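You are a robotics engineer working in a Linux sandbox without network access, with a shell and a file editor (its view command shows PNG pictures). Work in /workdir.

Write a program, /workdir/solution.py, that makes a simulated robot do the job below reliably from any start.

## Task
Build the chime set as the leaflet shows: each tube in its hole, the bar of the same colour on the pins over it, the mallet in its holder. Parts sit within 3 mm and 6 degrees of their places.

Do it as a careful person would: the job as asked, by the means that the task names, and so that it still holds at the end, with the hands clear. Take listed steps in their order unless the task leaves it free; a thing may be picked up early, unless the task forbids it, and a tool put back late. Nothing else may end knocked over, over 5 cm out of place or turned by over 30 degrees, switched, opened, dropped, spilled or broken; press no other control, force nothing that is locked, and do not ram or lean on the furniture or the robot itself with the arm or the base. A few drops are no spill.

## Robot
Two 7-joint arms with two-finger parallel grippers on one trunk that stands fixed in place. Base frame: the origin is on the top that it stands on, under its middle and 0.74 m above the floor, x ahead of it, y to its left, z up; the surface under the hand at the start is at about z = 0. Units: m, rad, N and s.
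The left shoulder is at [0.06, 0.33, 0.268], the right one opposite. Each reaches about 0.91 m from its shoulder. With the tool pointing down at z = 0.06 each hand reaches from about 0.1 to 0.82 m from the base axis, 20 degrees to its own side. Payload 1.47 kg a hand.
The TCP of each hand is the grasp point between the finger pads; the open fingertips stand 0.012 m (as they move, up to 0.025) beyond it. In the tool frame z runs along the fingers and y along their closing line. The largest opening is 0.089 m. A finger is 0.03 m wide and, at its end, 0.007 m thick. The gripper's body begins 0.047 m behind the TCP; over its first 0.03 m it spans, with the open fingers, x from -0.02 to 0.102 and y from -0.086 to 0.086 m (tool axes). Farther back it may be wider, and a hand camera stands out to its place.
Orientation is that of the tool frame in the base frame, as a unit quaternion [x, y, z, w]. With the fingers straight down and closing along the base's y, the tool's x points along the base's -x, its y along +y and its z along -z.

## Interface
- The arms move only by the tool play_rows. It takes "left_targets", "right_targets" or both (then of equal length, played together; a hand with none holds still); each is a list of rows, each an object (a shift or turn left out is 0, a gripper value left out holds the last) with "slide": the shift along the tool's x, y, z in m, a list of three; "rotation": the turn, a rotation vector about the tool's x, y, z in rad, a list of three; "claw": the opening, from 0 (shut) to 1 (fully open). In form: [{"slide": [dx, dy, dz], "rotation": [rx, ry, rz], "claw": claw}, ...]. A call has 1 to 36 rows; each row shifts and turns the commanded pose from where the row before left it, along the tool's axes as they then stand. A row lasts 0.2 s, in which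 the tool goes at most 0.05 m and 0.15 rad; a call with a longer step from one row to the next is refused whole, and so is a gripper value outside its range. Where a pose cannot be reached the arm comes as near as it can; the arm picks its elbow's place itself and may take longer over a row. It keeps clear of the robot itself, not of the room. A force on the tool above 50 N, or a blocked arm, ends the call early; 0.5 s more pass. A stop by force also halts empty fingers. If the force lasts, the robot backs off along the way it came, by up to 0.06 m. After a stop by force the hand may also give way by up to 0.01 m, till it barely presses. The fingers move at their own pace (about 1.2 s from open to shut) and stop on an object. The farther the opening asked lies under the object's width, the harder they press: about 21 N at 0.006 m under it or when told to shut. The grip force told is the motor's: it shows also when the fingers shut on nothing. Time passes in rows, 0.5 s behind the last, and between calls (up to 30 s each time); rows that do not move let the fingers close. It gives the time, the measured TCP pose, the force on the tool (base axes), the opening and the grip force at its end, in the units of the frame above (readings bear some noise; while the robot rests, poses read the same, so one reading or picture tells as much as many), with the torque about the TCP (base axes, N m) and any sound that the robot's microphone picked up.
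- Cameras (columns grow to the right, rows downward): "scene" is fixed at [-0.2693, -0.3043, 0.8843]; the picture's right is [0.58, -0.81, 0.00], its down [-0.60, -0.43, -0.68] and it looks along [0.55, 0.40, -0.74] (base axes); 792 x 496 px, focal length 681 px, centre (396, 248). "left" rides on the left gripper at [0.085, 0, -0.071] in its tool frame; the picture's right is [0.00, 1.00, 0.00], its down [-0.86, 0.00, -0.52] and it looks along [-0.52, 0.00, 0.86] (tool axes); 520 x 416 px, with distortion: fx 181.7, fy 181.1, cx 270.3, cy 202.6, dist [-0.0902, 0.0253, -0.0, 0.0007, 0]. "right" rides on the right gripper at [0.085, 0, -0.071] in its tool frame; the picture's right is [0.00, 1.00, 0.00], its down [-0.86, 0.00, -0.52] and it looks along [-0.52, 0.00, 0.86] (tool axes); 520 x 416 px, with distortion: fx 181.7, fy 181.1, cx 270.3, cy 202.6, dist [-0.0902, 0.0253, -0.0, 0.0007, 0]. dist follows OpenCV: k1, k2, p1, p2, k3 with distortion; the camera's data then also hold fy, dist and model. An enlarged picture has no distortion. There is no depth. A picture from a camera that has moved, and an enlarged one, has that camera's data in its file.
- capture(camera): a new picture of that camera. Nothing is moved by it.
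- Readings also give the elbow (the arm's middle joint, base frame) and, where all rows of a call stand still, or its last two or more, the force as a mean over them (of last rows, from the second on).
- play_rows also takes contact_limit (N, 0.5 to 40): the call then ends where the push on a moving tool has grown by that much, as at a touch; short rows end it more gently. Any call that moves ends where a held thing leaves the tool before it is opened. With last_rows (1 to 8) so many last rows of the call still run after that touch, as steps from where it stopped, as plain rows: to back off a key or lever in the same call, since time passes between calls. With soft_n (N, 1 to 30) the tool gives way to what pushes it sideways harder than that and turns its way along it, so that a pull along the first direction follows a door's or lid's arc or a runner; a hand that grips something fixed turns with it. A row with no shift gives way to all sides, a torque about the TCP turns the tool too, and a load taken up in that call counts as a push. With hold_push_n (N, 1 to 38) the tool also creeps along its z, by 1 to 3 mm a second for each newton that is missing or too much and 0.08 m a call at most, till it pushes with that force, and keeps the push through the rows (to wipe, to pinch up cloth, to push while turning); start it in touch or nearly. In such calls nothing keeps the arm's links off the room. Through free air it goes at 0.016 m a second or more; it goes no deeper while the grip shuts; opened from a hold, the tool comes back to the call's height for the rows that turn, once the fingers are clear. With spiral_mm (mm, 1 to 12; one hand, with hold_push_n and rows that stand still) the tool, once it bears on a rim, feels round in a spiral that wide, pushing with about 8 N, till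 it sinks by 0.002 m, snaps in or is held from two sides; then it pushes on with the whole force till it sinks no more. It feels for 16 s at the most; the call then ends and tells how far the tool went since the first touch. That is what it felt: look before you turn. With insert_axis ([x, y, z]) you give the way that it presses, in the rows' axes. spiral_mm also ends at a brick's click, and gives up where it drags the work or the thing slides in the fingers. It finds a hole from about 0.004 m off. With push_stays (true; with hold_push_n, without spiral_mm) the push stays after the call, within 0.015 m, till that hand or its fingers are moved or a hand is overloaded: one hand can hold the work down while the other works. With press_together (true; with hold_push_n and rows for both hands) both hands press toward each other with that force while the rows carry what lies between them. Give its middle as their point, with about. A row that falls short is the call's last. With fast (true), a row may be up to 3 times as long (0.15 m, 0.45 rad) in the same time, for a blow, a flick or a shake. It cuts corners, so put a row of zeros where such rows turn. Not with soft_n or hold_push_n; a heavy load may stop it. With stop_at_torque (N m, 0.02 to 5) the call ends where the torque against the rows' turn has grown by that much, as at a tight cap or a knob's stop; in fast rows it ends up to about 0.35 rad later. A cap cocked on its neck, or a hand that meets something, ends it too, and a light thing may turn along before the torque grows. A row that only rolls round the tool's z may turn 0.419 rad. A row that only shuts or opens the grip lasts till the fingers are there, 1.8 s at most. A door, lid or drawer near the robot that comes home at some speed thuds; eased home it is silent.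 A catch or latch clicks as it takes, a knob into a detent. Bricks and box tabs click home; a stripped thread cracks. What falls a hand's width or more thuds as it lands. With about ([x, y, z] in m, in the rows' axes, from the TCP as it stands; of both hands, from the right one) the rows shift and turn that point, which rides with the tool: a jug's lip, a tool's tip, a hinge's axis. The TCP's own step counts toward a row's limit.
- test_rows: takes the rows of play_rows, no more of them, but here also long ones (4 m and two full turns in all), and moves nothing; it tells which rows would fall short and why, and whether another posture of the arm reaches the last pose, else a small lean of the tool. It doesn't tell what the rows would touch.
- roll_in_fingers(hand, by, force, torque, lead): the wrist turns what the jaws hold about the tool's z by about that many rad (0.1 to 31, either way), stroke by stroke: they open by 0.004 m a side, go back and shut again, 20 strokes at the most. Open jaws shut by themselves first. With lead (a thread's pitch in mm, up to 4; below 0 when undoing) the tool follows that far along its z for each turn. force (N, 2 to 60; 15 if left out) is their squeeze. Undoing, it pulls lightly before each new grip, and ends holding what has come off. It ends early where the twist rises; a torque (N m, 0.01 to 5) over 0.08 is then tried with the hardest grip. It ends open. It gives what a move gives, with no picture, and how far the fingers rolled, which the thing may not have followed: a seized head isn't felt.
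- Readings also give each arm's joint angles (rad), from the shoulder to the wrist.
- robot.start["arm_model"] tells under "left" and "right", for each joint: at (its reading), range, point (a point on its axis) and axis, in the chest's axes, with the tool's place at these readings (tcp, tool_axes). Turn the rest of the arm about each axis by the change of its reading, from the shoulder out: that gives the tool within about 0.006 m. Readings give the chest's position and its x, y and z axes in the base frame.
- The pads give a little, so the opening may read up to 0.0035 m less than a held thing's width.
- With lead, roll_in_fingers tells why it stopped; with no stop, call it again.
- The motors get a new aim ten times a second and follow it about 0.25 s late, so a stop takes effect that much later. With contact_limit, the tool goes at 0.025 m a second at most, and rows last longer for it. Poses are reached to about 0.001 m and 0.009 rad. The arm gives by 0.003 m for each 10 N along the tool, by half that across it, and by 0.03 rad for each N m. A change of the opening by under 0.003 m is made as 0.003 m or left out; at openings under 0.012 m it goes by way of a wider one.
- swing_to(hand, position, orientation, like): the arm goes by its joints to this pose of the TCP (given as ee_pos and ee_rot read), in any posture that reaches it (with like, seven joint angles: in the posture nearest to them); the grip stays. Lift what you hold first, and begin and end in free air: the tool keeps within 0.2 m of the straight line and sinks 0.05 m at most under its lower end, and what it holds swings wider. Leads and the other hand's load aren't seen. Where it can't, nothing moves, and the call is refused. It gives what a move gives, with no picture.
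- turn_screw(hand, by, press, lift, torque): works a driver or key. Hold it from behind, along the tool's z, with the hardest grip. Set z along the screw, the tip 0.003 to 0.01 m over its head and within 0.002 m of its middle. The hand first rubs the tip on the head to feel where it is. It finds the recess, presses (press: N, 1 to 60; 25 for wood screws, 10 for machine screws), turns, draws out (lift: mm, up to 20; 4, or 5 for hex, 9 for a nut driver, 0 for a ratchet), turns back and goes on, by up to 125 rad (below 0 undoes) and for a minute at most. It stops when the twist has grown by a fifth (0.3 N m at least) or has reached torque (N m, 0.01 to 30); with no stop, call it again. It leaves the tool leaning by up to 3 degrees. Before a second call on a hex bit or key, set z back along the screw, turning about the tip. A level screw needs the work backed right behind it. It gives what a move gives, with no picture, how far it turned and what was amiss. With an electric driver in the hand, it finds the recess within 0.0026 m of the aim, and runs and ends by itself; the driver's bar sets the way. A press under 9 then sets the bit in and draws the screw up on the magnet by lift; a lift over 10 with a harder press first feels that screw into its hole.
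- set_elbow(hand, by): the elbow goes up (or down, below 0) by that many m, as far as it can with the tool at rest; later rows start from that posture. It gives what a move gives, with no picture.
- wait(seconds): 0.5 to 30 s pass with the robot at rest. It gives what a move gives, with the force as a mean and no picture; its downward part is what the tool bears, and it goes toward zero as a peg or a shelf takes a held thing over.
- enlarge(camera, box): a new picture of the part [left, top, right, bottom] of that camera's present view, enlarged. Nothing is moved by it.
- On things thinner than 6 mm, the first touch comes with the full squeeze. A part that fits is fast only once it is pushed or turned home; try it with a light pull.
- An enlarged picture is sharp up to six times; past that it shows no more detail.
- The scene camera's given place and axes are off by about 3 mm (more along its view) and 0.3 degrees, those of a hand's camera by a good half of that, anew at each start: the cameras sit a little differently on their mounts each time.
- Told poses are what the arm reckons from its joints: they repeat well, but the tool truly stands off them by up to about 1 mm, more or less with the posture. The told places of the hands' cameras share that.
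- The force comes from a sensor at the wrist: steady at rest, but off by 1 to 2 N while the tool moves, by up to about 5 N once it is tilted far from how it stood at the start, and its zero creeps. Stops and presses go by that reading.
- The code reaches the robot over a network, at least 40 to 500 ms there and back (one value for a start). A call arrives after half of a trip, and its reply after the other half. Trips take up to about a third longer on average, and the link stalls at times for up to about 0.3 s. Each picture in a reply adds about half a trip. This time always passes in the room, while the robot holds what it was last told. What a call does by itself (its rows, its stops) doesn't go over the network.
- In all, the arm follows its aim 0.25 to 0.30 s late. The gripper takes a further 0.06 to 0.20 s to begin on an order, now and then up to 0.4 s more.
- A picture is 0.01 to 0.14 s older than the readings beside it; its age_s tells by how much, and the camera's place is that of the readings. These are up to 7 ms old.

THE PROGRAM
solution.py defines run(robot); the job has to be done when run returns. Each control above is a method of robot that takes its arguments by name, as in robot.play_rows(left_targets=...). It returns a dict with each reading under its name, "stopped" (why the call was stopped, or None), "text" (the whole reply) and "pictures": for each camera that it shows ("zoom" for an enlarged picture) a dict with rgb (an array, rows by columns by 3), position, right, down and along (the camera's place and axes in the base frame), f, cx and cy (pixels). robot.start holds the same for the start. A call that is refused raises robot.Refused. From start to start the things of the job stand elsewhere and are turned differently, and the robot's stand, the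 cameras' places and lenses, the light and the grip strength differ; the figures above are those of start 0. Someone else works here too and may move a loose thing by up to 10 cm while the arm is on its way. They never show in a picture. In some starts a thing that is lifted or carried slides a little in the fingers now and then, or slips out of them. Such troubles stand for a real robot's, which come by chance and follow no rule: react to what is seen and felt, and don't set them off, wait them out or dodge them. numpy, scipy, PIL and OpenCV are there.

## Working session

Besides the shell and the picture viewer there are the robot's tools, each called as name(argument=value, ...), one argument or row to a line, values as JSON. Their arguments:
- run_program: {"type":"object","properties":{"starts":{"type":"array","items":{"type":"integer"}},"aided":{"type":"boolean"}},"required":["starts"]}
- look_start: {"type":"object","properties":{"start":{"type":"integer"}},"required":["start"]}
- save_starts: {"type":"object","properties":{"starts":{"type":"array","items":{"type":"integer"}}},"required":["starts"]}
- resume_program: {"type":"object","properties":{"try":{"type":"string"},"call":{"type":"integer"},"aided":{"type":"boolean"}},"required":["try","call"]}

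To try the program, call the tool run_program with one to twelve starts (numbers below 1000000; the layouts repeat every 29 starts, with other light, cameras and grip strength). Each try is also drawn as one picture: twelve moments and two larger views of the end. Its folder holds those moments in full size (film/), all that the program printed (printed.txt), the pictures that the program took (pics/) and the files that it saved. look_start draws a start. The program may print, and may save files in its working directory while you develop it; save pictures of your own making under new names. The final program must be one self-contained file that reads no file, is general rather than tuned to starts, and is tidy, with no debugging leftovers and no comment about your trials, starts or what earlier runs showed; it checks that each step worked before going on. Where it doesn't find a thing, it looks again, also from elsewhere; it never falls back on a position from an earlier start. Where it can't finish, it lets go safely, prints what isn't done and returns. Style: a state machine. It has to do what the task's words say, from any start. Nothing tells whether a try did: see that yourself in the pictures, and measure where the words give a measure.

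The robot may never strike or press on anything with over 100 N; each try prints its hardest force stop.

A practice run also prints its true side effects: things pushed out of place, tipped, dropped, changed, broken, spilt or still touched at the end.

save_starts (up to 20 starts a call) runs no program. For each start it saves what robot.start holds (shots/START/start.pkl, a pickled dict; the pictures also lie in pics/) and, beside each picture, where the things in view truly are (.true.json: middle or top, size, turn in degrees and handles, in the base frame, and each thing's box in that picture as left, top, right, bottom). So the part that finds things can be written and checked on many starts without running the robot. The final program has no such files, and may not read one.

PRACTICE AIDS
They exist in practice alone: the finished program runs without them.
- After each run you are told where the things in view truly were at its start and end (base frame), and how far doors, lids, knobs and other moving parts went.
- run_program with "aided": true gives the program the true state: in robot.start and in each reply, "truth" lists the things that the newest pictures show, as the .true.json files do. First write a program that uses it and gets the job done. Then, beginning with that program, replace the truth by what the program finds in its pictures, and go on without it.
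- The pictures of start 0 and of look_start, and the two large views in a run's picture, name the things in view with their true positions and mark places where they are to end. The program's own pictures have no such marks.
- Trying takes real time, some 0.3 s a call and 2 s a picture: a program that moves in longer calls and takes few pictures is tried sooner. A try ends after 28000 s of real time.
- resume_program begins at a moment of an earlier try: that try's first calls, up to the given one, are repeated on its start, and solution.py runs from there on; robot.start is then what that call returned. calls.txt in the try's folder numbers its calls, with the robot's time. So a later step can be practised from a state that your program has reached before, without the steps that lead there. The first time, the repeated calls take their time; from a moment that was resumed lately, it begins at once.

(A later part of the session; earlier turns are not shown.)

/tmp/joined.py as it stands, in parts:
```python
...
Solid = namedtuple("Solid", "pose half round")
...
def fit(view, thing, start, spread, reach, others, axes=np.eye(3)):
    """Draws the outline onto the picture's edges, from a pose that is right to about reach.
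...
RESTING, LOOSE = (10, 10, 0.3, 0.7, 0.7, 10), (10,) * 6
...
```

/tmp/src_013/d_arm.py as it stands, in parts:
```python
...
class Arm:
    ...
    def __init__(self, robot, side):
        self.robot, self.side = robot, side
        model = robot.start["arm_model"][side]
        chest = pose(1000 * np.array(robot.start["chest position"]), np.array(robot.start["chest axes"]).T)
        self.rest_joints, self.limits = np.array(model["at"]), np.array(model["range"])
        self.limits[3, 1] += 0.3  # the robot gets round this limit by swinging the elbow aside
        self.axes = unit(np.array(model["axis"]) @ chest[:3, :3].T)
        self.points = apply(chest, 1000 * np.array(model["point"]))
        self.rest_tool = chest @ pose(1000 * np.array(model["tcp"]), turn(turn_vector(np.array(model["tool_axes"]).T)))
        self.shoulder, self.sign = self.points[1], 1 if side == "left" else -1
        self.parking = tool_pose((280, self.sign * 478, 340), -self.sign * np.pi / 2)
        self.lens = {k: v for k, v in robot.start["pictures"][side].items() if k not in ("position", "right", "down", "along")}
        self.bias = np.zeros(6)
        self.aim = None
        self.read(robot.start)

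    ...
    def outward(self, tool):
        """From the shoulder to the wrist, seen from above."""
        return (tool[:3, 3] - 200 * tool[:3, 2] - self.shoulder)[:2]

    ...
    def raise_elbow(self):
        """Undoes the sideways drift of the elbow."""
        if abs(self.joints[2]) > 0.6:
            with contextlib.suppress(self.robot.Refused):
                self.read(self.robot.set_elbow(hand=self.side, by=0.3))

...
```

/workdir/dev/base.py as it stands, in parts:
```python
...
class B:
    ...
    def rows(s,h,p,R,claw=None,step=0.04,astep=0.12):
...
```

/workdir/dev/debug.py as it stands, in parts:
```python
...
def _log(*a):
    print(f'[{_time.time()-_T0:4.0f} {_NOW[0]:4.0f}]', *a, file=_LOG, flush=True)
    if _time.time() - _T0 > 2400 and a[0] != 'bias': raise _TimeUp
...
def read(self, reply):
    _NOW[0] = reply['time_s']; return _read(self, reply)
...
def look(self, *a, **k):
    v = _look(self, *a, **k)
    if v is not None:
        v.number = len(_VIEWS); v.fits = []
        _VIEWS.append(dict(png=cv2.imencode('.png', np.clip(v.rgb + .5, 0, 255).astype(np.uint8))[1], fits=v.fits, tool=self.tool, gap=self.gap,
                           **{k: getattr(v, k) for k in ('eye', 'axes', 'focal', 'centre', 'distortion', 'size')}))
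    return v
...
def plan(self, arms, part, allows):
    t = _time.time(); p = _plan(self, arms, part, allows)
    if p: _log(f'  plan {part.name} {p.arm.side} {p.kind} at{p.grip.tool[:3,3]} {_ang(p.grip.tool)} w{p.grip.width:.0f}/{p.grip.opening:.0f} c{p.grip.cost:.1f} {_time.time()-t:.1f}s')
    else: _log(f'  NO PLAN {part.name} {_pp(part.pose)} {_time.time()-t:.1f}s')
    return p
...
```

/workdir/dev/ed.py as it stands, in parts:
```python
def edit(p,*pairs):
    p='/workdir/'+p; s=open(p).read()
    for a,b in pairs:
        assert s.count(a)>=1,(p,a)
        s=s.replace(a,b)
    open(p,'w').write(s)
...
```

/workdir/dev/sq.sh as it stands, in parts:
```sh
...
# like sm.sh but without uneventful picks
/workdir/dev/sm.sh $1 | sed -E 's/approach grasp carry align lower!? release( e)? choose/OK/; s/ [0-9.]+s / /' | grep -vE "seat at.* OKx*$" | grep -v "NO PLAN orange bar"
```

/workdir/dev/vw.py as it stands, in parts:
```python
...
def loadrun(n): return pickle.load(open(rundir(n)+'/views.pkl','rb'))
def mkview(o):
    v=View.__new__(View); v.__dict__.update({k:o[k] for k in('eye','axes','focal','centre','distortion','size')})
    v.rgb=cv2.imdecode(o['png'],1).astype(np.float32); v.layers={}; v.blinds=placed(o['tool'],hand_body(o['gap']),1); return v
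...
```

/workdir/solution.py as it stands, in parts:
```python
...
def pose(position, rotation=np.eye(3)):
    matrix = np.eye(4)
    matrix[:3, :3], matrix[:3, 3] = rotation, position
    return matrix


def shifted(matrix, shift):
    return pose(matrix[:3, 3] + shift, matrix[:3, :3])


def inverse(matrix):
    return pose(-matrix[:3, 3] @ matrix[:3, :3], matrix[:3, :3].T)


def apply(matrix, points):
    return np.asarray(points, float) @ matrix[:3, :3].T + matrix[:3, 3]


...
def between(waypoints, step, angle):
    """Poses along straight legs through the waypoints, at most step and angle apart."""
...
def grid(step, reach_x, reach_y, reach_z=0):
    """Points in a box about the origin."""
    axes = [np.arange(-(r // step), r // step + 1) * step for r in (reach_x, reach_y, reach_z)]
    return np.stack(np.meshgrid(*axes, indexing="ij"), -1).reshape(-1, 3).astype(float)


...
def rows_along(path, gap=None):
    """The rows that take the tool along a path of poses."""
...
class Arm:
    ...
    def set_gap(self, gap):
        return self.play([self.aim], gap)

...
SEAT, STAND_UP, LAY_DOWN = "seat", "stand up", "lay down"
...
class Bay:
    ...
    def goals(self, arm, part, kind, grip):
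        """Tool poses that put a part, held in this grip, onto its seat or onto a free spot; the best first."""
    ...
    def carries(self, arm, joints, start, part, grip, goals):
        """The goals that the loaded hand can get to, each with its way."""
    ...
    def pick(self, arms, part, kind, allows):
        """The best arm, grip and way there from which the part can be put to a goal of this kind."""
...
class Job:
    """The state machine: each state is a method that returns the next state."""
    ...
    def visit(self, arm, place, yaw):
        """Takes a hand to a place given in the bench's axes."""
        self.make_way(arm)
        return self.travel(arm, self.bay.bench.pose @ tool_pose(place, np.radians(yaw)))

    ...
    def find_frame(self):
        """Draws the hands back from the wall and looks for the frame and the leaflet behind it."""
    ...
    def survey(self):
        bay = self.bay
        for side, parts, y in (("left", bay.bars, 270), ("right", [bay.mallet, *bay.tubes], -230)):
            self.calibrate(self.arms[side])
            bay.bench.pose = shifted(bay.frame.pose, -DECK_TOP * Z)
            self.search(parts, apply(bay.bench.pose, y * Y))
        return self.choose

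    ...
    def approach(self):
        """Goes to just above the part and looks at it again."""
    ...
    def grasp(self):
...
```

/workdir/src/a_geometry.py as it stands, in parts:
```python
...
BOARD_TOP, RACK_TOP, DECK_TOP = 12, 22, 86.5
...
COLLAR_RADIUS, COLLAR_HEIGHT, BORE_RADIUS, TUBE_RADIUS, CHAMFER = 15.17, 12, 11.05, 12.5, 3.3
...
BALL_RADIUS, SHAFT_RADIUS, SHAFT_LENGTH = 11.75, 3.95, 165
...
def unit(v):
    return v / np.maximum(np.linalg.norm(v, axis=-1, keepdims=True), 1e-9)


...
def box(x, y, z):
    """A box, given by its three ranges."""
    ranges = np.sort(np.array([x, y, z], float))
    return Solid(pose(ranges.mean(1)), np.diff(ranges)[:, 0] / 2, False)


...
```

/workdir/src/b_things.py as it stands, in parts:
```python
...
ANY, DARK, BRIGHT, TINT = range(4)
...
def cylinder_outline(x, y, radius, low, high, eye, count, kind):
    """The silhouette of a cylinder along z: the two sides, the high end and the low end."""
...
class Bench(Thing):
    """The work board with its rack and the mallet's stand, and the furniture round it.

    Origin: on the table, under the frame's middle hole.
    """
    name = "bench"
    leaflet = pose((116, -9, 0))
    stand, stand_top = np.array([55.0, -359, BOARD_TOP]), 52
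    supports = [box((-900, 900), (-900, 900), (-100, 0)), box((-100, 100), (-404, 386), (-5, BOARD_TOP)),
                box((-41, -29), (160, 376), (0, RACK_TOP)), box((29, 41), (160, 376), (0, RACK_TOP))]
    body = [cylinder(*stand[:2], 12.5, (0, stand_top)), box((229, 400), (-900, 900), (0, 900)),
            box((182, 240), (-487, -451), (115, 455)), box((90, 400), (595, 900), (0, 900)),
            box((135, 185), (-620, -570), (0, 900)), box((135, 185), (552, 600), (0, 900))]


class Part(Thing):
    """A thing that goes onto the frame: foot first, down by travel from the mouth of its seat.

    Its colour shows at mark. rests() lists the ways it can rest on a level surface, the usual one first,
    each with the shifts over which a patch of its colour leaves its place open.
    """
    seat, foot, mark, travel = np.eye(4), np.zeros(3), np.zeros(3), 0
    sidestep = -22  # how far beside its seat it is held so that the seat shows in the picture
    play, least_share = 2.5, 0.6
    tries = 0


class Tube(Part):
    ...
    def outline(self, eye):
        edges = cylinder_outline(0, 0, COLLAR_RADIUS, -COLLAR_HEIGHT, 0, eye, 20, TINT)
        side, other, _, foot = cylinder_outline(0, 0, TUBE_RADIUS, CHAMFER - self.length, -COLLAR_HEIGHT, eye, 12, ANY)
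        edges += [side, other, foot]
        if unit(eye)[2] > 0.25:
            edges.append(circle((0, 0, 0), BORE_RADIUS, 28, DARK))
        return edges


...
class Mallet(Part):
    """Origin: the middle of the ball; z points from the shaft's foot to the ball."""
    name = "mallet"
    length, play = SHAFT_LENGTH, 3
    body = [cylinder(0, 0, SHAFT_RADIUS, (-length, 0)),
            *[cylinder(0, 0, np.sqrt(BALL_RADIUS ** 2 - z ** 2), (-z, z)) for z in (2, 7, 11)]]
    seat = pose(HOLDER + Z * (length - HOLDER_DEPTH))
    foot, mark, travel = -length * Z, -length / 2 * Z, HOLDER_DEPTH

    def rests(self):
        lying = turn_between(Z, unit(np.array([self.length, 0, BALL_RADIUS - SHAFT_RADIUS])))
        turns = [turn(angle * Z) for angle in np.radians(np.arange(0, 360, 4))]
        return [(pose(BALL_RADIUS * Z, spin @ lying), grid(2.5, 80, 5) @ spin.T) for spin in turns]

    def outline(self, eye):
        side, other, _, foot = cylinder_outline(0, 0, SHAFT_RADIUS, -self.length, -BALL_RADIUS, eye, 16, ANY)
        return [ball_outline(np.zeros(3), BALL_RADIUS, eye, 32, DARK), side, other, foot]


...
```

```bash
cd /workdir; awk '$2+0>=320 && $2+0<=352' runs/014_start15/log.txt | grep -E "fit|ALIGN|goal" | cut -c1-200; echo; awk '$2+0>=388 && $2+0<=440' runs/014_start11/log.txt | cut -c1-290; echo; awk '$2+0>=269 && $2+0<=325' runs/014_start7/log.txt | grep -v " fit " | cut -c1-290
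```

```text
[ 327  226] ALIGN green tube
[ 328  226]     fit v37 green tube q0.80 n76 [ 210.7 -162.9   72.8] z[ 1.5 -2.4 57.2] yaw-90.1 d[-1.8  0.1 -2.7]
[ 328  226]     fit v37 green tube q0.95 n61 [ 210.6 -162.6   71. ] z[ 4.8 -8.2 56.5] yaw-90.4 
[ 332  229] ALIGN green tube
[ 333  229]     fit v38 green tube q0.85 n77 [ 211.8 -163.1   77.1] z[-3.6  6.3 56.8] yaw-90.3 d[0.4 0.1 1.9]
[ 337  231] ALIGN green tube
[ 338  231]     fit v39 green tube q0.81 n74 [ 211.6 -163.1   74.9] z[ 1.1 -2.  57.3] yaw-90.0 d[-0.6 -0.6 -0.9]
[ 338  231]   goal stand up [ 222.1 -176.4   64.3] [-59.8  55.5   0.6] rise 16 held [ 6.1 -1.9 16.4] z[ 47.2   0.3 -32.4] yaw-134.3
[ 352  242]     fit v40 green tube q0.88 n95 [ 214.6 -164.6   60. ] z[ 0.2  0.  57.3] yaw-90.3 d[ 2.5 -2.   0. ]

[ 388  253]   plan green tube right stand up at[ 195.5 -218.3   44.4] [-44 -26   0] w30/42 c0.9 1.4s
[ 388  253] APPROACH green tube
[ 393  259]     play right n20  -> [ 176.3 -200.1   98.8] [-44.2 -26.1  -0. ] gap42.4 F[0.9 0.  0.2] q[ 2.3 -1.3 -1.   3.  -1.1  1.8 -0.2] 
[ 394  259]     fit v38 green tube q0.96 n99 [ 195.5 -215.9   28. ] z[-40.8  40.1   3.4] yaw68.8 d[ 1.1  1.3 -0. ]
[ 394  259] GRASP green tube
[ 396  261]     play right n3  -> [ 186.6 -207.8   71. ] [-44.2 -26.6  -0.1] gap42.4 F[ 0.1 -0.2  0.1] q[ 2.2 -1.3 -1.1  3.  -1.2  1.8 -0.2] 
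[ 398  263]     play right n6 6 -> [ 195.1 -216.6   47. ] [-44.7 -26.6  -0.1] gap42.4 F[ 0.4 -0.3  0.2] q[ 2.2 -1.2 -1.3  3.1 -1.3  1.7 -0.2] 
[ 399  264]     play right n1 6 -> [ 196.8 -217.3   44.6] [-44.7 -26.6  -0.1] gap42.4 F[0.5 0.  0.1] q[ 2.2 -1.2 -1.3  3.1 -1.4  1.7 -0.3] 
[ 401  266]     play right n1  -> [ 196.6 -217.4   44.6] [-44.3 -26.6  -0. ] gap30.4 F[ 0.5 -0.2  0.3] q[ 2.2 -1.2 -1.3  3.1 -1.4  1.7 -0.3] 
[ 403  267]     play right n4  -> [ 186.7 -206.8   79.3] [-44.3 -26.6  -0. ] gap30.4 F[ 0.4 -0.1 -0.3] q[ 2.2 -1.3 -1.1  3.  -1.2  1.8 -0.2] 
[ 403  267] CARRY green tube
[ 406  267]     NOT ALLOWED right [ 277.1 -242.2   59.4] [-120   60    0] right hand would fall short: row 2, 3, 4 (row 2: the arm would meet the robot's body; short by 0.041 m and 0.855 rad; another posture of the arm reaches the last pose)
[ 409  267]     NOT ALLOWED right [ 242.1 -242.3   59.4] [-120   60    0] right hand would fall short: row 3, 4, 5, 6 (row 3: the arm would meet the robot's body; short by 0.012 m and 0.663 rad; no clear posture reaches the last pose from here; it does with the tool turned by [0.07, 0.105,
[ 409  267] PUT_ASIDE green tube
[ 412  272]     play right n5  -> [ 199.1 -212.3   63.4] [-44.3 -26.4   0. ] gap30.4 F[ 0.7 -0.4 -0.1] q[ 2.2 -1.3 -1.2  3.  -1.3  1.8 -0.3] 
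[ 417  275]     play right n21 4 -> [ 199.1 -212.1   44.3] [-44.3 -26.7   0. ] gap30.4 F[ 0.1 -0.8  0.6] q[ 2.2 -1.2 -1.3  3.  -1.4  1.7 -0.2] stopped in row 12 (right hand): the force on the tool changed by as much as was asked; the commanded pose now lies on the row's line, as far along 
[ 419  277]     play right n1  -> [ 199.2 -212.    44.2] [-44.3 -26.6  -0. ] gap38.0 F[ 0.  -0.1  0.2] q[ 2.2 -1.2 -1.3  3.  -1.4  1.7 -0.2] 
[ 421  278]     play right n5  -> [ 179.7 -193.3   98.2] [-44.3 -26.6   0.1] gap38.0 F[0.4 0.  0. ] q[ 2.3 -1.2 -1.   3.  -1.1  1.8 -0.2] 
[ 421  278] RECOVER green tube
[ 427  284]     play right n25  -> [ 275.2 -193.7  330.2] [-179.7    0.2    0. ] gap38.0 F[ 0.6 -0.1  0.1] q[ 1.6 -1.  -0.6  2.4 -0.5  1.7  1.2] 
[ 429  284]     fit v40 green tube q0.20 n72 [289.1 -21.6 102.3] z[-3.3  6.9 56.8] yaw0.4 d[  4.1 -13.2   3.8]
[ 429  284]     fit v39 green tube q0.71 n59 [ 198.  -213.4   28. ] z[-40.   40.8   4.2] yaw40.2 
[ 431  284]     fit v41 green tube q0.84 n59 [ 197.6 -213.4   28.1] z[-41.   39.8   4.1] yaw41.8 
[ 431  284] CHOOSE green tube
[ 436  284]     NOT ALLOWED right [ 277.1 -242.2   59.4] [-120   60    0] right hand would fall short: row 10, 11, 12, 13 (row 10: the arm would meet the robot's body; short by 0.012 m and 0.646 rad; another posture of the arm reaches the last pose)
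[ 436  284]   plan green tube right stand up at[ 197.8 -213.6   44.2] [-44 -33   0] w30/42 c1.2 5.2s
[ 436  284] APPROACH green tube

[ 269  183]   plan green tube right lay down at[129.9  68.5  32.6] [-11  -3   0] w30/42 c0.1 19.4s
[ 269  183] APPROACH green tube
[ 281  197]     play right n45  -> [126.7  69.8  93.1] [-10.7  -3.4  -0.1] gap42.1 F[ 0.1  0.  -0.2] q[ 1.7  0.  -0.2  2.5 -0.1  0.7 -1.5] 
[ 282  197] GRASP green tube
[ 284  198]     play right n3  -> [127.9  68.6  62. ] [-10.6  -4.1   0.2] gap42.1 F[0.2 0.3 0. ] q[ 1.7  0.1 -0.2  2.5 -0.1  0.6 -1.4] 
[ 286  200]     play right n6 6 -> [130.   68.2  35.3] [-10.6  -4.1   0.2] gap42.1 F[ 0.  -0.1  0.3] q[ 1.8  0.2 -0.3  2.5 -0.   0.5 -1.5] 
[ 287  201]     play right n1 6 -> [130.2  68.2  33.1] [-10.6  -4.1   0.2] gap42.1 F[0.4 0.4 0.2] q[ 1.8  0.2 -0.3  2.5 -0.   0.5 -1.5] 
[ 289  202]     play right n1  -> [130.2  68.   33. ] [-10.9  -4.1   0. ] gap30.4 F[0.  0.  0.5] q[ 1.8  0.2 -0.3  2.5 -0.   0.5 -1.5] 
[ 292  204]     play right n4  -> [128.   68.2  70.5] [-11.   -4.1   0.1] gap30.4 F[ 0.   0.6 -0.3] q[ 1.8  0.1 -0.3  2.5 -0.1  0.6 -1.4] 
[ 292  204] CARRY green tube
[ 294  204]     NOT ALLOWED right [ 215.1 -249.2   44.6] [90 -3  0] right hand would fall short: row 7 (row 7: joint 2, 4 at its end (1 is at the shoulder); short by 0.007 m and 0.0 rad; another posture of the arm reaches the last pose)
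[ 294  204] PUT_ASIDE green tube
[ 295  204]     NOT ALLOWED right [ 196.7 -227.2   64.1] [-11  -4   0] right hand would fall short: row 3 (row 3: joint 2, 4 at its end (1 is at the shoulder); short by 0.007 m and 0.0 rad; another posture of the arm reaches the last pose)
[ 301  209]     play right n13  -> [ 301.4 -121.6   63.9] [-10.9  -4.1   0. ] gap30.4 F[ 0.4  0.2 -0.3] q[ 1.4 -0.3 -0.8  2.8 -0.5  0.5 -1.9] 
[ 305  212]     play right n21 4 -> [ 300.6 -121.3   44.7] [-10.9  -4.1   0. ] gap30.4 F[0.2 0.5 0.2] q[ 1.4 -0.2 -0.8  2.8 -0.4  0.4 -1.9] stopped in row 12 (right hand): the force on the tool changed by as much as was asked; the commanded pose now lies on the row's line, as far along as 
[ 308  213]     play right n1  -> [ 300.6 -121.3   44.7] [-10.9  -4.1   0. ] gap38.0 F[ 0.1  0.2 -0.3] q[ 1.4 -0.2 -0.8  2.8 -0.4  0.4 -1.9] 
[ 310  215]     play right n5  -> [ 297.  -120.7  104.8] [-11.   -4.1   0.2] gap38.0 F[ 0.3  0.3 -0.6] q[ 1.4 -0.4 -0.7  2.8 -0.5  0.7 -1.8] 
[ 310  215] RECOVER green tube
[ 317  222]     play right n31  -> [276.3 -90.9 330.6] [179.8  -0.1   0.1] gap38.0 F[ 0.2 -0.2  0. ] q[ 0.8 -0.5  0.1  2.2  0.   1.4  0.8] 
[ 322  222] CHOOSE green tube
[ 324  222]   plan green tube right stand up at[ 297.7 -119.2   44.4] [-12 -26   0] w30/42 c0.9 1.6s
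[ 324  222] APPROACH green tube
```

```bash
cd /workdir; awk '$2+0>=251 && $2+0<=356' runs/014_start9/log.txt | grep -v " fit " | cut -c1-300; awk '$2+0>=1005 && $2+0<=1040' runs/014_start9/log.txt | cut -c1-200; awk '$2+0>=1020 && $2+0<=1070' runs/014_start11/log.txt | cut -c1-200
```

```text
[ 251  174] CHOOSE yellow tube
[ 260  174]     NOT ALLOWED right [ 199.1 -125.    59.5] [180  60   0] right hand would fall short: row 5, 6, 7, 8, 9, 10, 11, 12 (row 5: the arm would meet the other arm; short by 0.158 m and 0.0 rad; another posture of the arm reaches the last pose)
[ 270  174]     NOT ALLOWED right [ 269.4 -124.6   60.8] [-180   52    0] right hand would fall short: row 5, 6, 7, 8, 9, 10, 11, 12, 13, 14 (row 5: the arm would meet the other arm; short by 0.007 m and 0.489 rad; another posture of the arm reaches the last pose)
[ 277  174]     NOT ALLOWED right [ 234.4 -124.8   60.8] [-180   52    0] right hand would fall short: row 5, 6, 7, 8, 9, 10, 11, 12, 13, 14 (row 5: the arm would meet the other arm; short by 0.007 m and 0.489 rad; another posture of the arm reaches the last pose)
[ 280  174]     NOT ALLOWED right [ 223.7 -174.    60.8] [120 -52   0] right hand would fall short: row 1, 2, 3, 4, 5, 6, 7 (row 1: the arm would meet the other arm; short by 0.113 m and 0.332 rad; another posture of the arm reaches the last pose)
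[ 282  174]     NOT ALLOWED right [ 223.9 -209.    60.8] [120 -52   0] right hand would fall short: row 1, 2, 3, 4, 5, 6, 7 (row 1: the arm would meet the other arm; short by 0.113 m and 0.332 rad; another posture of the arm reaches the last pose)
[ 290  174]     NOT ALLOWED right [ 250.5 -139.    65.4] [ 90 -30   0] right hand would fall short: row 1, 2, 3, 4, 5, 6, 7, 9, 10 (row 1: the arm would meet the other arm; short by 0.146 m and 0.628 rad; another posture of the arm reaches the last pose)
[ 294  174]     NOT ALLOWED right [ 222.6 -137.3   65.4] [120 -30   0] right hand would fall short: row 1, 2, 3, 4, 5, 6, 7 (row 1: the arm would meet the other arm; short by 0.146 m and 0.628 rad; another posture of the arm reaches the last pose)
[ 324  174]     NOT ALLOWED right [ 198.3 -125.    44.6] [0 4 0] right hand would fall short: row 2, 3, 4, 5, 6, 7, 8, 9, 10, 11 (row 2: the arm would meet the other arm; short by 0.006 m and 0.105 rad; another posture of the arm reaches the last pose)
[ 329  174]     NOT ALLOWED right [ 197.1 -125.    44.6] [ 0 -3  0] right hand would fall short: row 2, 3, 4, 5, 6, 7, 8, 9, 10, 11 (row 2: the arm would meet the other arm; short by 0.008 m and 0.14 rad; another posture of the arm reaches the last pose)
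[ 331  174]     NOT ALLOWED right [ 197.1 -125.    44.6] [180   3   0] right hand would fall short: row 1, 2, 3, 4, 5 (row 1: the arm would meet the other arm; short by 0.055 m and 0.052 rad; another posture of the arm reaches the last pose)
[ 336  174]     NOT ALLOWED right [ 200.7 -125.    44.5] [ 0 19  0] right hand would fall short: row 3, 4, 5, 6, 7, 8, 9 (row 3: the arm would meet the other arm; short by 0.046 m and 0.942 rad; another posture of the arm reaches the last pose)
[ 338  174]     NOT ALLOWED right [ 195.9 -125.    44.5] [180  11   0] right hand would fall short: row 1, 2, 3, 4, 5, 6 (row 1: the arm would meet the other arm; short by 0.073 m and 0.087 rad; another posture of the arm reaches the last pose)
[ 342  174]     NOT ALLOWED right [ 194.7 -125.    44.5] [  0 -18   0] right hand would fall short: row 5, 6, 7, 8, 9, 10, 11, 12 (row 5: the arm would meet the other arm; short by 0.155 m and 0.0 rad; another posture of the arm reaches the last pose)
[ 346  174]     NOT ALLOWED right [ 193.4 -125.    44.4] [  0 -26   0] right hand would fall short: row 5, 6, 7, 8, 9, 10, 11, 12 (row 5: the arm would meet the other arm; short by 0.158 m and 0.0 rad; another posture of the arm reaches the last pose)
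[ 351  208]     play right n21  -> [ 280.2 -477.8  340. ] [90.1  0.1 -0.1] gap38.7 F[0.1 0.  0.2] q[ 0.  -0.8 -0.4  2.3 -0.3  1.6  1.3] 
[ 354  208]     NOT ALLOWED left [ 198.3 -125.    44.6] [0 4 0] left hand would fall short: row 12, 13, 14 (row 12: joint 1 at its end (1 is at the shoulder); short by 0.01 m and 0.017 rad; another posture of the arm reaches the last pose)
[ 355  208]   plan green tube left lay down at[121.3 171.   32.5] [-23  12   0] w30/42 c0.4 104.4s
[ 355  208] APPROACH green tube
```

```bash
cd /workdir; grep -n -A22 "ALIGN mallet" runs/014_start9/log.txt | head -26 | cut -c1-190; echo;  grep -n  "ALIGN mallet" runs/014_start11/log.txt; sed -n 515,540p runs/014_start11/log.txt | cut -c1-190; cd dev; python3 vw.py 14.9 108 109
```

```text
472:[1004  674] ALIGN mallet
473-[1005  674]     fit v108 mallet q0.88 n88 [335.3 -31.3 271.8] z[ 0.8  0.7 57.3] yaw-14.6 d[0.7 0.3 0.5]
474-[1005  674]     fit v108 frame q0.74 n28 [284.3 139.7  86.9] z[ 0.   0.  57.3] yaw-0.0 d[-0.8  0.8 -0. ]
475-[1005  674] LOWER mallet
476-[1005  674]   goal seat [333.5  -9.7 230.6] [180.    0.6  -0.5] rise 50 held [ 0.6 -0.3  8.7] z[  0.7  -0.5 -57.3] yaw14.7
477-[1007  676]     play right n3  -> [333.7 -10.2 274.4] [179.9   0.5  -0.5] gap23.7 F[-0.4  0.2  0.1] q[-0.6 -0.7  1.1  2.1  0.6  1.4  0.4] 
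478-[1009  677]     play right n2 6 -> [333.6  -9.8 269.5] [179.9   0.5  -0.6] gap23.7 F[-0.4  0.   0.3] q[-0.6 -0.7  1.1  2.1  0.6  1.4  0.4] 
479-[1011  678]     play right n1 6 -> [333.5  -9.8 266.5] [179.9   0.5  -0.6] gap23.7 F[-0.4  0.1  0. ] q[-0.6 -0.7  1.1  2.1  0.6  1.4  0.4] 
480-[1015  681]     play right n18 7 -> [333.9  -9.7 263.8] [179.9   1.1  -0.5] gap23.7 F[-0.7  0.   0.2] q[-0.6 -0.7  1.1  2.1  0.6  1.4  0.4] stopped in row 8 (right hand): the force on th
481-[1017  682]     play right n3  -> [333.9  -9.8 281.3] [180.    1.3  -0.5] gap23.7 F[-0.4 -0.2  0. ] q[-0.6 -0.7  1.1  2.1  0.6  1.4  0.4] 
482:[1017  682] ALIGN mallet
483-[1019  683]     play right n2  -> [332.6 -31.5 280.9] [179.9   0.6  -0.6] gap23.7 F[-0.6  0.1  0.4] q[-0.5 -0.7  1.1  2.1  0.6  1.4  0.3] 
484-[1020  683]     fit v109 mallet q0.90 n88 [333.1 -30.2 272. ] z[ 0.6  0.2 57.3] yaw-14.8 d[-0.3  0.9 -0.1]
485-[1020  683]     fit v109 frame q0.74 n28 [284.3 140.   86.9] z[ 0.   0.  57.3] yaw0.0 d[-0.   0.3 -0.1]
486-[1020  683] LOWER mallet
487-[1020  683]   goal seat [333.8 -10.3 230.7] [-180.     1.2   -0.8] rise 50 held [ 0.4 -1.2  8.9] z[  1.2  -0.8 -57.3] yaw14.7
488-[1023  685]     play right n3  -> [334.2 -10.6 274.1] [180.    0.8  -0.9] gap23.7 F[-0.6  0.   0.2] q[-0.5 -0.6  1.1  2.1  0.6  1.4  0.4] 
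489-[1025  686]     play right n2 6 -> [333.2  -9.9 270.2] [-179.5    1.1   -0.5] gap23.7 F[-0.7  0.2  0. ] q[-0.5 -0.6  1.1  2.1  0.6  1.4  0.4] 
490-[1026  688]     play right n2 6 -> [334.  -10.3 266.7] [179.9   0.9  -1. ] gap23.7 F[-0.5  0.   0.2] q[-0.6 -0.7  1.1  2.1  0.6  1.4  0.4] 
491-[1035  692]     play right n18 7 -> [334.4 -10.2 230.9] [179.9   1.3  -0.6] gap23.7 F[-0.6 -0.3  3. ] q[-0.6 -0.7  1.2  2.2  0.6  1.3  0.3] 
492-[1038  693]     play right n1  -> [334.4 -10.2 230.9] [179.9   1.3  -0.6] gap23.7 F[-0.4 -0.3  3. ] q[-0.6 -0.7  1.2  2.2  0.6  1.3  0.3] 
493-[1040  694]     play right n1  -> [334.4 -10.3 231. ] [179.9   1.3  -0.6] gap23.7 F[-0.5 -0.1  1. ] q[-0.6 -0.7  1.2  2.2  0.6  1.3  0.3] 
494-[1040  694] RELEASE mallet
495-[1043  695]     play right n1  -> [334.4 -10.4 232.1] [179.9   1.3  -0.6] gap31.7 F[-0.5  0.   0.5] q[-0.6 -0.7  1.2  2.2  0.6  1.3  0.3] 
496-[1045  697]     play right n4  -> [332.6 -11.3 291.3] [179.9   1.3  -0.6] gap31.7 F[-0.5  0.1  0.6] q[-0.5 -0.7  1.1  2.1  0.6  1.4  0.4] 
497-[1047  698]     elbow [-0.5 -0.7  1.1  2.1  0.6  1.4  0.4] -> [ 0.  -0.3  0.7  2.1  0.2  1.3  0.7] [0.  0.1 0.3]

427:[ 859  563] ALIGN mallet
483:[ 969  629] ALIGN mallet
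511:[1021  660] ALIGN mallet
521:[1036  670] ALIGN mallet
532:[1050  680] ALIGN mallet
561:[1096  711] ALIGN mallet
[1022  660]   goal seat [ 335.8 -110.7  230.8] [-180.     0.2    0.3] rise 50 held [-2.2  1.1  9. ] z[  0.2   0.3 -57.3] yaw-150.4
[1024  662]     play left n3  -> [ 335.2 -110.9  274.6] [-179.9    0.2    0.5] gap23.7 F[ 0.   0.2 -0.1] q[ 1.5  0.2 -0.5  1.7  0.1  1.3  1. ] 
[1027  664]     play left n2 6 -> [ 335.4 -111.   270.8] [-180.     0.2    0.5] gap23.7 F[0.1 0.3 0. ] q[ 1.5  0.2 -0.5  1.8  0.1  1.2  0.9] 
[1029  666]     play left n2 6 -> [ 335.3 -111.1  267. ] [-180.     0.2    0.5] gap23.7 F[0.2 0.1 0. ] q[ 1.5  0.2 -0.5  1.8  0.1  1.2  0.9] 
[1033  668]     play left n18 7 -> [ 336.3 -110.5  263.8] [-180.     0.1    0.5] gap23.7 F[-0.1 -0.1  0. ] q[ 1.5  0.2 -0.5  1.8  0.1  1.2  0.9] stopped in row 8 (left hand): the force on th
[1036  670]     play left n3  -> [ 336.2 -110.3  280. ] [-180.     0.2    0.5] gap23.7 F[ 0.2  0.1 -0.1] q[ 1.5  0.2 -0.5  1.7  0.1  1.3  1. ] 
[1036  670] ALIGN mallet
[1038  672]     play left n2  -> [ 335.5 -132.7  280.5] [-179.9    0.2   -0.3] gap23.7 F[0.4 0.3 0.2] q[ 1.5  0.2 -0.5  1.6  0.1  1.3  1. ] 
[1039  672]     fit v82 mallet q0.95 n88 [ 334.1 -133.   271.5] z[ 0.1 -1.1 57.3] yaw150.5 d[ 0.7  0.8 -0. ]
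[1039  672]     fit v82 frame q0.88 n22 [283.7  37.3  86.8] z[ 0.  -0.  57.3] yaw0.0 d[0.2 0.1 0. ]
[1039  672] LOWER mallet
[1039  672]   goal seat [ 335.2 -111.2  230.8] [-180.     0.3    0.8] rise 50 held [-1.4  0.4  9. ] z[  0.3   0.8 -57.3] yaw-150.4
[1041  674]     play left n3  -> [ 335.1 -111.7  274.5] [-180.     0.2    0.5] gap23.7 F[0.1 0.  0. ] q[ 1.5  0.2 -0.5  1.7  0.1  1.3  1. ] 
[1043  675]     play left n2 6 -> [ 334.3 -111.2  269.8] [-180.     0.2    1.3] gap23.7 F[0.1 0.1 0.1] q[ 1.5  0.1 -0.5  1.8  0.1  1.2  1. ] 
[1044  676]     play left n2 6 -> [ 335.1 -111.1  266.8] [-180.     0.2    0.3] gap23.7 F[0.1 0.1 0.1] q[ 1.5  0.2 -0.5  1.8  0.1  1.2  1. ] 
[1048  678]     play left n18 7 -> [ 335.3 -111.7  263.3] [-180.     0.6    0.8] gap23.7 F[0.  0.  0.1] q[ 1.5  0.2 -0.5  1.8  0.1  1.2  1. ] stopped in row 9 (left hand): the force on the t
[1050  680]     play left n3  -> [ 335.6 -111.2  281.3] [-180.     0.6    0.9] gap23.7 F[0.2 0.1 0.1] q[ 1.5  0.1 -0.5  1.7  0.1  1.3  1. ] 
[1050  680] ALIGN mallet
[1052  681]     play left n2  -> [ 335.4 -133.8  280.5] [180.   -0.    0.9] gap23.7 F[ 0.1  0.1 -0.1] q[ 1.5  0.2 -0.5  1.6  0.1  1.3  1. ] 
[1053  681]     fit v83 mallet q0.95 n89 [ 334.3 -134.3  271.7] z[ 0.5 -0.4 57.3] yaw150.4 d[0.3 0.  0.2]
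[1053  681]     fit v83 frame q0.88 n22 [283.7  37.   86.8] z[ 0.  -0.  57.3] yaw0.0 d[-0.  -0.2  0. ]
[1053  681] LOWER mallet
[1053  681]   goal seat [ 334.8 -111.4  230.6] [-180.     0.5    1.3] rise 50 held [-1.1  0.4  8.8] z[  0.5   1.3 -57.3] yaw-150.4
[1055  683]     play left n3  -> [ 334.4 -110.5  274.7] [179.9   0.3   1.4] gap23.7 F[ 0.1  0.1 -0.3] q[ 1.5  0.1 -0.5  1.8  0.1  1.2  1. ] 
[1057  684]     play left n2 6 -> [ 335.4 -111.9  270. ] [-180.     0.3    1.4] gap23.7 F[-0.2  0.1  0. ] q[ 1.5  0.1 -0.5  1.8  0.1  1.2  1. ] 
[1058  686]     play left n2 6 -> [ 334.6 -110.8  266. ] [-180.     0.5    1.1] gap23.7 F[0.  0.1 0. ] q[ 1.5  0.1 -0.5  1.8  0.1  1.2  1. ] 
```

View /workdir/view/m1.png

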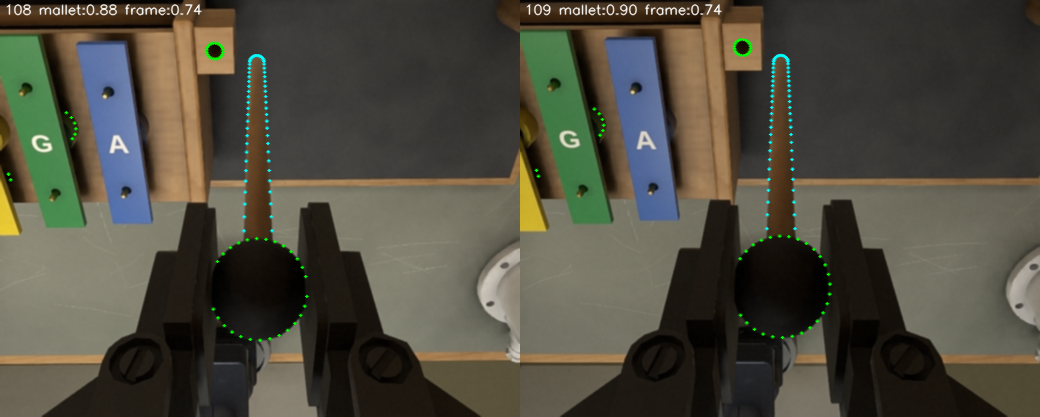

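```bash
cd /workdir; rm -rf /tmp/src_014; cp -r src /tmp/src_014; cat > /tmp/e1.py <<'E'
import sys; sys.path.insert(0,'/workdir/dev')
from ed import *
edit('src/b_things.py',
("box((-100, 100), (-404, 386), (-5, BOARD_TOP))","box((-103, 103), (-407, 389), (-5, BOARD_TOP))"),
("    play, least_share = 2.5, 0.6\n","    play = 4.5  # seen this near to its seat, at the seat's height, it can only be in it\n    least_share = 0.6\n"),
("length, play = SHAFT_LENGTH, 3","length, play = SHAFT_LENGTH, 11"),
("""        side, other, _, foot = cylinder_outline(0, 0, TUBE_RADIUS, CHAMFER - self.length, -COLLAR_HEIGHT, eye, 12, ANY)
        edges += [side, other, foot]
""","""        side, other, _, foot = cylinder_outline(0, 0, TUBE_RADIUS, FILLET - self.length, -COLLAR_HEIGHT, eye, 12, ANY)
        radial = foot[:, 6:9] * (1, 1, 0)
        normals = unit(np.cross(foot[:, 3:6], foot[:, :3] - eye))
        foot[:, :3] += FILLET * (normals * np.sign((normals * foot[:, 6:9]).sum(1, keepdims=True)) - radial)
        edges += [side, other, foot]
"""))
edit('src/a_geometry.py',("TUBE_RADIUS, CHAMFER","TUBE_RADIUS, FILLET"))
edit('src/d_arm.py',
("        self.limits[3, 1] += 0.3  # the robot gets round this limit by swinging the elbow aside\n",
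 "        self.limits[(0, 2, 3), :] += (-0.3, 0.3)  # the robot gets round these limits by swinging the elbow aside\n"),
('''        """Undoes the sideways drift of the elbow."""
        if abs(self.joints[2]) > 0.6:''','''        """Undoes the sideways drift of the elbow; far from the shoulder that would wind the arm up."""
        if abs(self.joints[2]) > 0.6 and np.linalg.norm(self.outward(self.tool)) < 400:'''))
E
python3 /tmp/e1.py; cat dev/s2.py dev/r1.py dev/r2.py | head -90
```

```text
from lib import *
import pickle, truth, p1
ims=[]
for k in map(int,sys.argv[1:]):
    st=pickle.load(open(f'/workdir/shots/{k}/start.pkl','rb')); W=p1.world(k); bay=p1.world(k)
    v=View(st['pictures']['right']); v.blinds=placed(tool_of(v),hand_body(89),1)
    for t in bay.tubes: t.pose=None
    s=f'{k:2d}'; items=[]
    for t,w in zip(bay.tubes,W.tubes):
        t0=time.time(); c=bay.candidates(v,t,apply(bay.bench.pose,(0,-200,0)),330)
        n=len(v.edges(w,w.pose,W.solids(w)+STAND)[0])
        d=[distance(a,w.pose)+30*np.linalg.norm(a[:3,2]-w.pose[:3,2]) for a in c]
        r=[i for i,x in enumerate(d) if x<20]
        s+=f" | {t.name[0]}{'L' if w.pose[2,2]<.5 else ' '} {r[0] if r else '-'} n{n:2d} {min(d+[999]):3.0f} {time.time()-t0:.1f}s"
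        if r: t.pose=c[r[0]]
        if c: items.append((t,c[0]))
    print(s,flush=True); ims.append(draw(v,items,1.5))
mont(ims[:4],'view/m1.png',2,1)
# re-score saved best fits; also score with the wrong colours
from vw import *
import copy
for run in sys.argv[1:]:
    V,S=loadrun(run); print('\n'+run)
    for k,o in enumerate(V):
        best={}
        for f in o['fits']:
            if f[0] not in best or f[2]>best[f[0]][2]+.1*(f[4]==LOOSE): best[f[0]]=f
        v=mkview(o)
        for name,at,q,st,sp,others in best.values():
            if name in('frame','leaflet','mallet'): continue
            others=[Solid(*s) for s in others]; m=fit(v,THINGS[name],at,sp,3,others); wrong=(0,'')
            for n in NOTES:
                if n.colour not in name:
                    t=copy.copy(THINGS[name]); t.hues=n.hues; wrong=max(wrong,(fit(v,t,at,sp,3,others).quality,n.colour[0]))
            if m.quality<.8 or wrong[0]>.55: print(f'{k}:{name[0]}{name.split()[-1][0]} {q:.2f}>{m.quality:.2f}'+(f' {wrong[1]}{wrong[0]:.2f}' if wrong[0]>.55 else ''),end=' | ')
from vw import *
for run in sys.argv[1:]:
    V,S=loadrun(run); print('\n'+run)
    for k,o in enumerate(V):
        best={}
        for f in o['fits']:
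            if f[0] not in best or f[2]>best[f[0]][2]+.3*(f[4]==LOOSE): best[f[0]]=f
        v=mkview(o)
        for name,at,q,st,sp,others in best.values():
            if 'bar' in name:
                m=fit(v,THINGS[name],at,sp,3,[Solid(*s) for s in others]); d=(m.pose-at)[:3,3]
                if m.quality<.85 or np.abs(d).max()>.3: print(f'{k}:{name[0]} {q:.2f}>{m.quality:.2f}',d.round(1),end=' | ')
```

```bash
cd /workdir/dev; cat > r3.py <<'E'
from vw import *
for run in sys.argv[1:]:
    V,S=loadrun(run); print('\n'+run); ds=[]
    for k,o in enumerate(V):
        best={}
        for f in o['fits']:
            if f[0] not in best or f[2]>best[f[0]][2]+.3*(f[4]==LOOSE): best[f[0]]=f
        v=mkview(o)
        for name,at,q,st,sp,others in best.values():
            if 'tube' in name and q>.5:
                m=fit(v,THINGS[name],at,sp,3,[Solid(*s) for s in others]); d=(m.pose-at)[:3,3]; ds.append(m.quality-q)
                if abs(m.quality-q)>.04 or np.abs(d).max()>.4: print(f'{k}:{name[0]}{"L" if at[2,2]<.5 else ""} {q:.2f}>{m.quality:.2f}',d.round(1),end=' | ')
    print(np.mean(ds))
E
python3 r3.py 14.6 14.2 14.11 14.15 14.13
```

```text
14.6
20:bL 0.81>0.86 [-0.  0. -0.] | 49:bL 0.73>0.77 [-0. -0. -0.] | 50:bL 0.68>0.75 [-0.4 -0.1 -0.6] | 51:bL 0.81>0.89 [-0.   0.1  0. ] | 0.007022271011000138

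14.2
14:bL 0.83>0.78 [ 0.1 -0.1 -0. ] | 33:bL 0.80>0.88 [-0.1 -0.  -0. ] | 34:bL 0.70>0.74 [0.1 0.1 0.1] | 84:yL 0.54>0.48 [ 0.  -0.1  0. ] | 99:yL 0.64>0.60 [ 0.4 -1.  -0. ] | 118:yL 0.62>0.59 [-0.7  0.1  0. ] | 126:yL 0.54>0.56 [-0.2  0.6  0. ] | 135:yL 0.53>0.48 [ 0.1 -0.2  0. ] | -0.003185372473703007

14.11
14:gL 0.80>0.75 [-0. -0. -0.] | 34:gL 0.70>0.75 [ 0. -0. -0.] | 37:gL 0.79>0.85 [ 0.  -0.1  0. ] | 39:gL 0.71>0.77 [-0.5  0.4 -0. ] | 0.0027088374077454723

14.15
34:gL 0.85>0.84 [0.7 0.1 0.8] | 39:g 0.81>0.86 [ 0.   0.2 -0.7] | 0.0002697590082989431

14.13
14:rL 0.72>0.71 [ 0.5 -0.1 -0. ] | 34:rL 0.67>0.63 [-0.4  0.   0. ] | 37:rL 0.72>0.74 [ 0.5  0.1 -0. ] | -0.0004453347312379886
```

```bash
cd /workdir; cat > dev/x2.py <<'E'

# drop experiment
def run(robot):
    import random
    job = Job(robot); bay = job.bay; out = []
    random.seed(int(robot.start['left_ee_pos'][0] * 1e4))
    def truth(arm): return robot.capture(camera=arm.side).get('truth')
    try:
        job.find_frame(); job.survey()
        order = [bay.bars[k] for k in (3, 1, 0, 4, 2)] + [t for t in bay.tubes if t.pose is not None and t.pose[2, 2] > .9][:3] + [bay.mallet]
        for part in order:
            if part.pose is None: continue
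            job.plan = bay.pick(list(job.arms.values()), part, SEAT, job.allows)
            if not job.plan: _log('NO PLAN', part.name); continue
            job.arm, job.part, job.grip = job.plan.arm, part, job.plan.grip; arm = job.arm
            if job.approach() != job.grasp or job.grasp() != job.carry:
                _log('NO GRASP', part.name); part.pose = None; continue
            grip = job.grip._replace(tool=arm.tool); part.pose = arm.tool @ grip.held
            goal, route = next(bay.carries(arm, arm.joints, arm.tool, part, grip, bay.goals(arm, part, SEAT, grip)), (None, None))
            if route:
                path = between([arm.aim] + route + [shifted(route[-1], part.sidestep * Y)], 35, 0.14)[1:]
                k = random.randint(1, len(path)); rows = rows_along([arm.aim] + path[:k + 1] + [path[min(k, len(path) - 1)]] * 2)[-36:]
                for r in rows[k - 1:]: r['claw'] = (grip.width + 14) / 89
                arm.aim = None; arm.read(robot.play_rows(**{arm.side + '_targets': rows}))
                _log('DROP', part.name, k, len(path), arm.tool[:3, 3])
            else: arm.set_gap(50)
            part.pose = None
            near = apply(inverse(bay.bench.pose), arm.tool[:3, 3]); rec = dict(name=part.name, near=arm.tool[:3, 3], side=arm.side, views=[], truths=[],
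                poses={t.name: t.pose for t in (bay.bench, bay.frame, bay.leaflet, *bay.parts)})
            for dx, dy, yaw in ((0, 0, 180), (0, 100, 180), (0, -100, 180), (-30, 0, 90 * arm.sign)):
                if job.visit(arm, (-10 + dx, near[1] + dy, 300), yaw):
                    a = arm.look(arm.tool[:3, 3] * (1, 1, 0) + grid(250, 250, 250))
                    b = arm.look(rec['near'] * (1, 1, 0) + 50 * Z + grid(50, 100, 100, 50))
                    rec['views'].append((a.number, b.number if b else None)); rec['truths'].append(truth(arm))
            out.append(rec)
    except _TimeUp: pass
    finally:
        _pickle.dump((_VIEWS, out), open('views.pkl', 'wb'))
E
cat src/[a-y]_*.py dev/debug.py dev/x2.py > solution.py; python3 -m py_compile solution.py; rm -rf __pycache__
```

```text
(no output)
```

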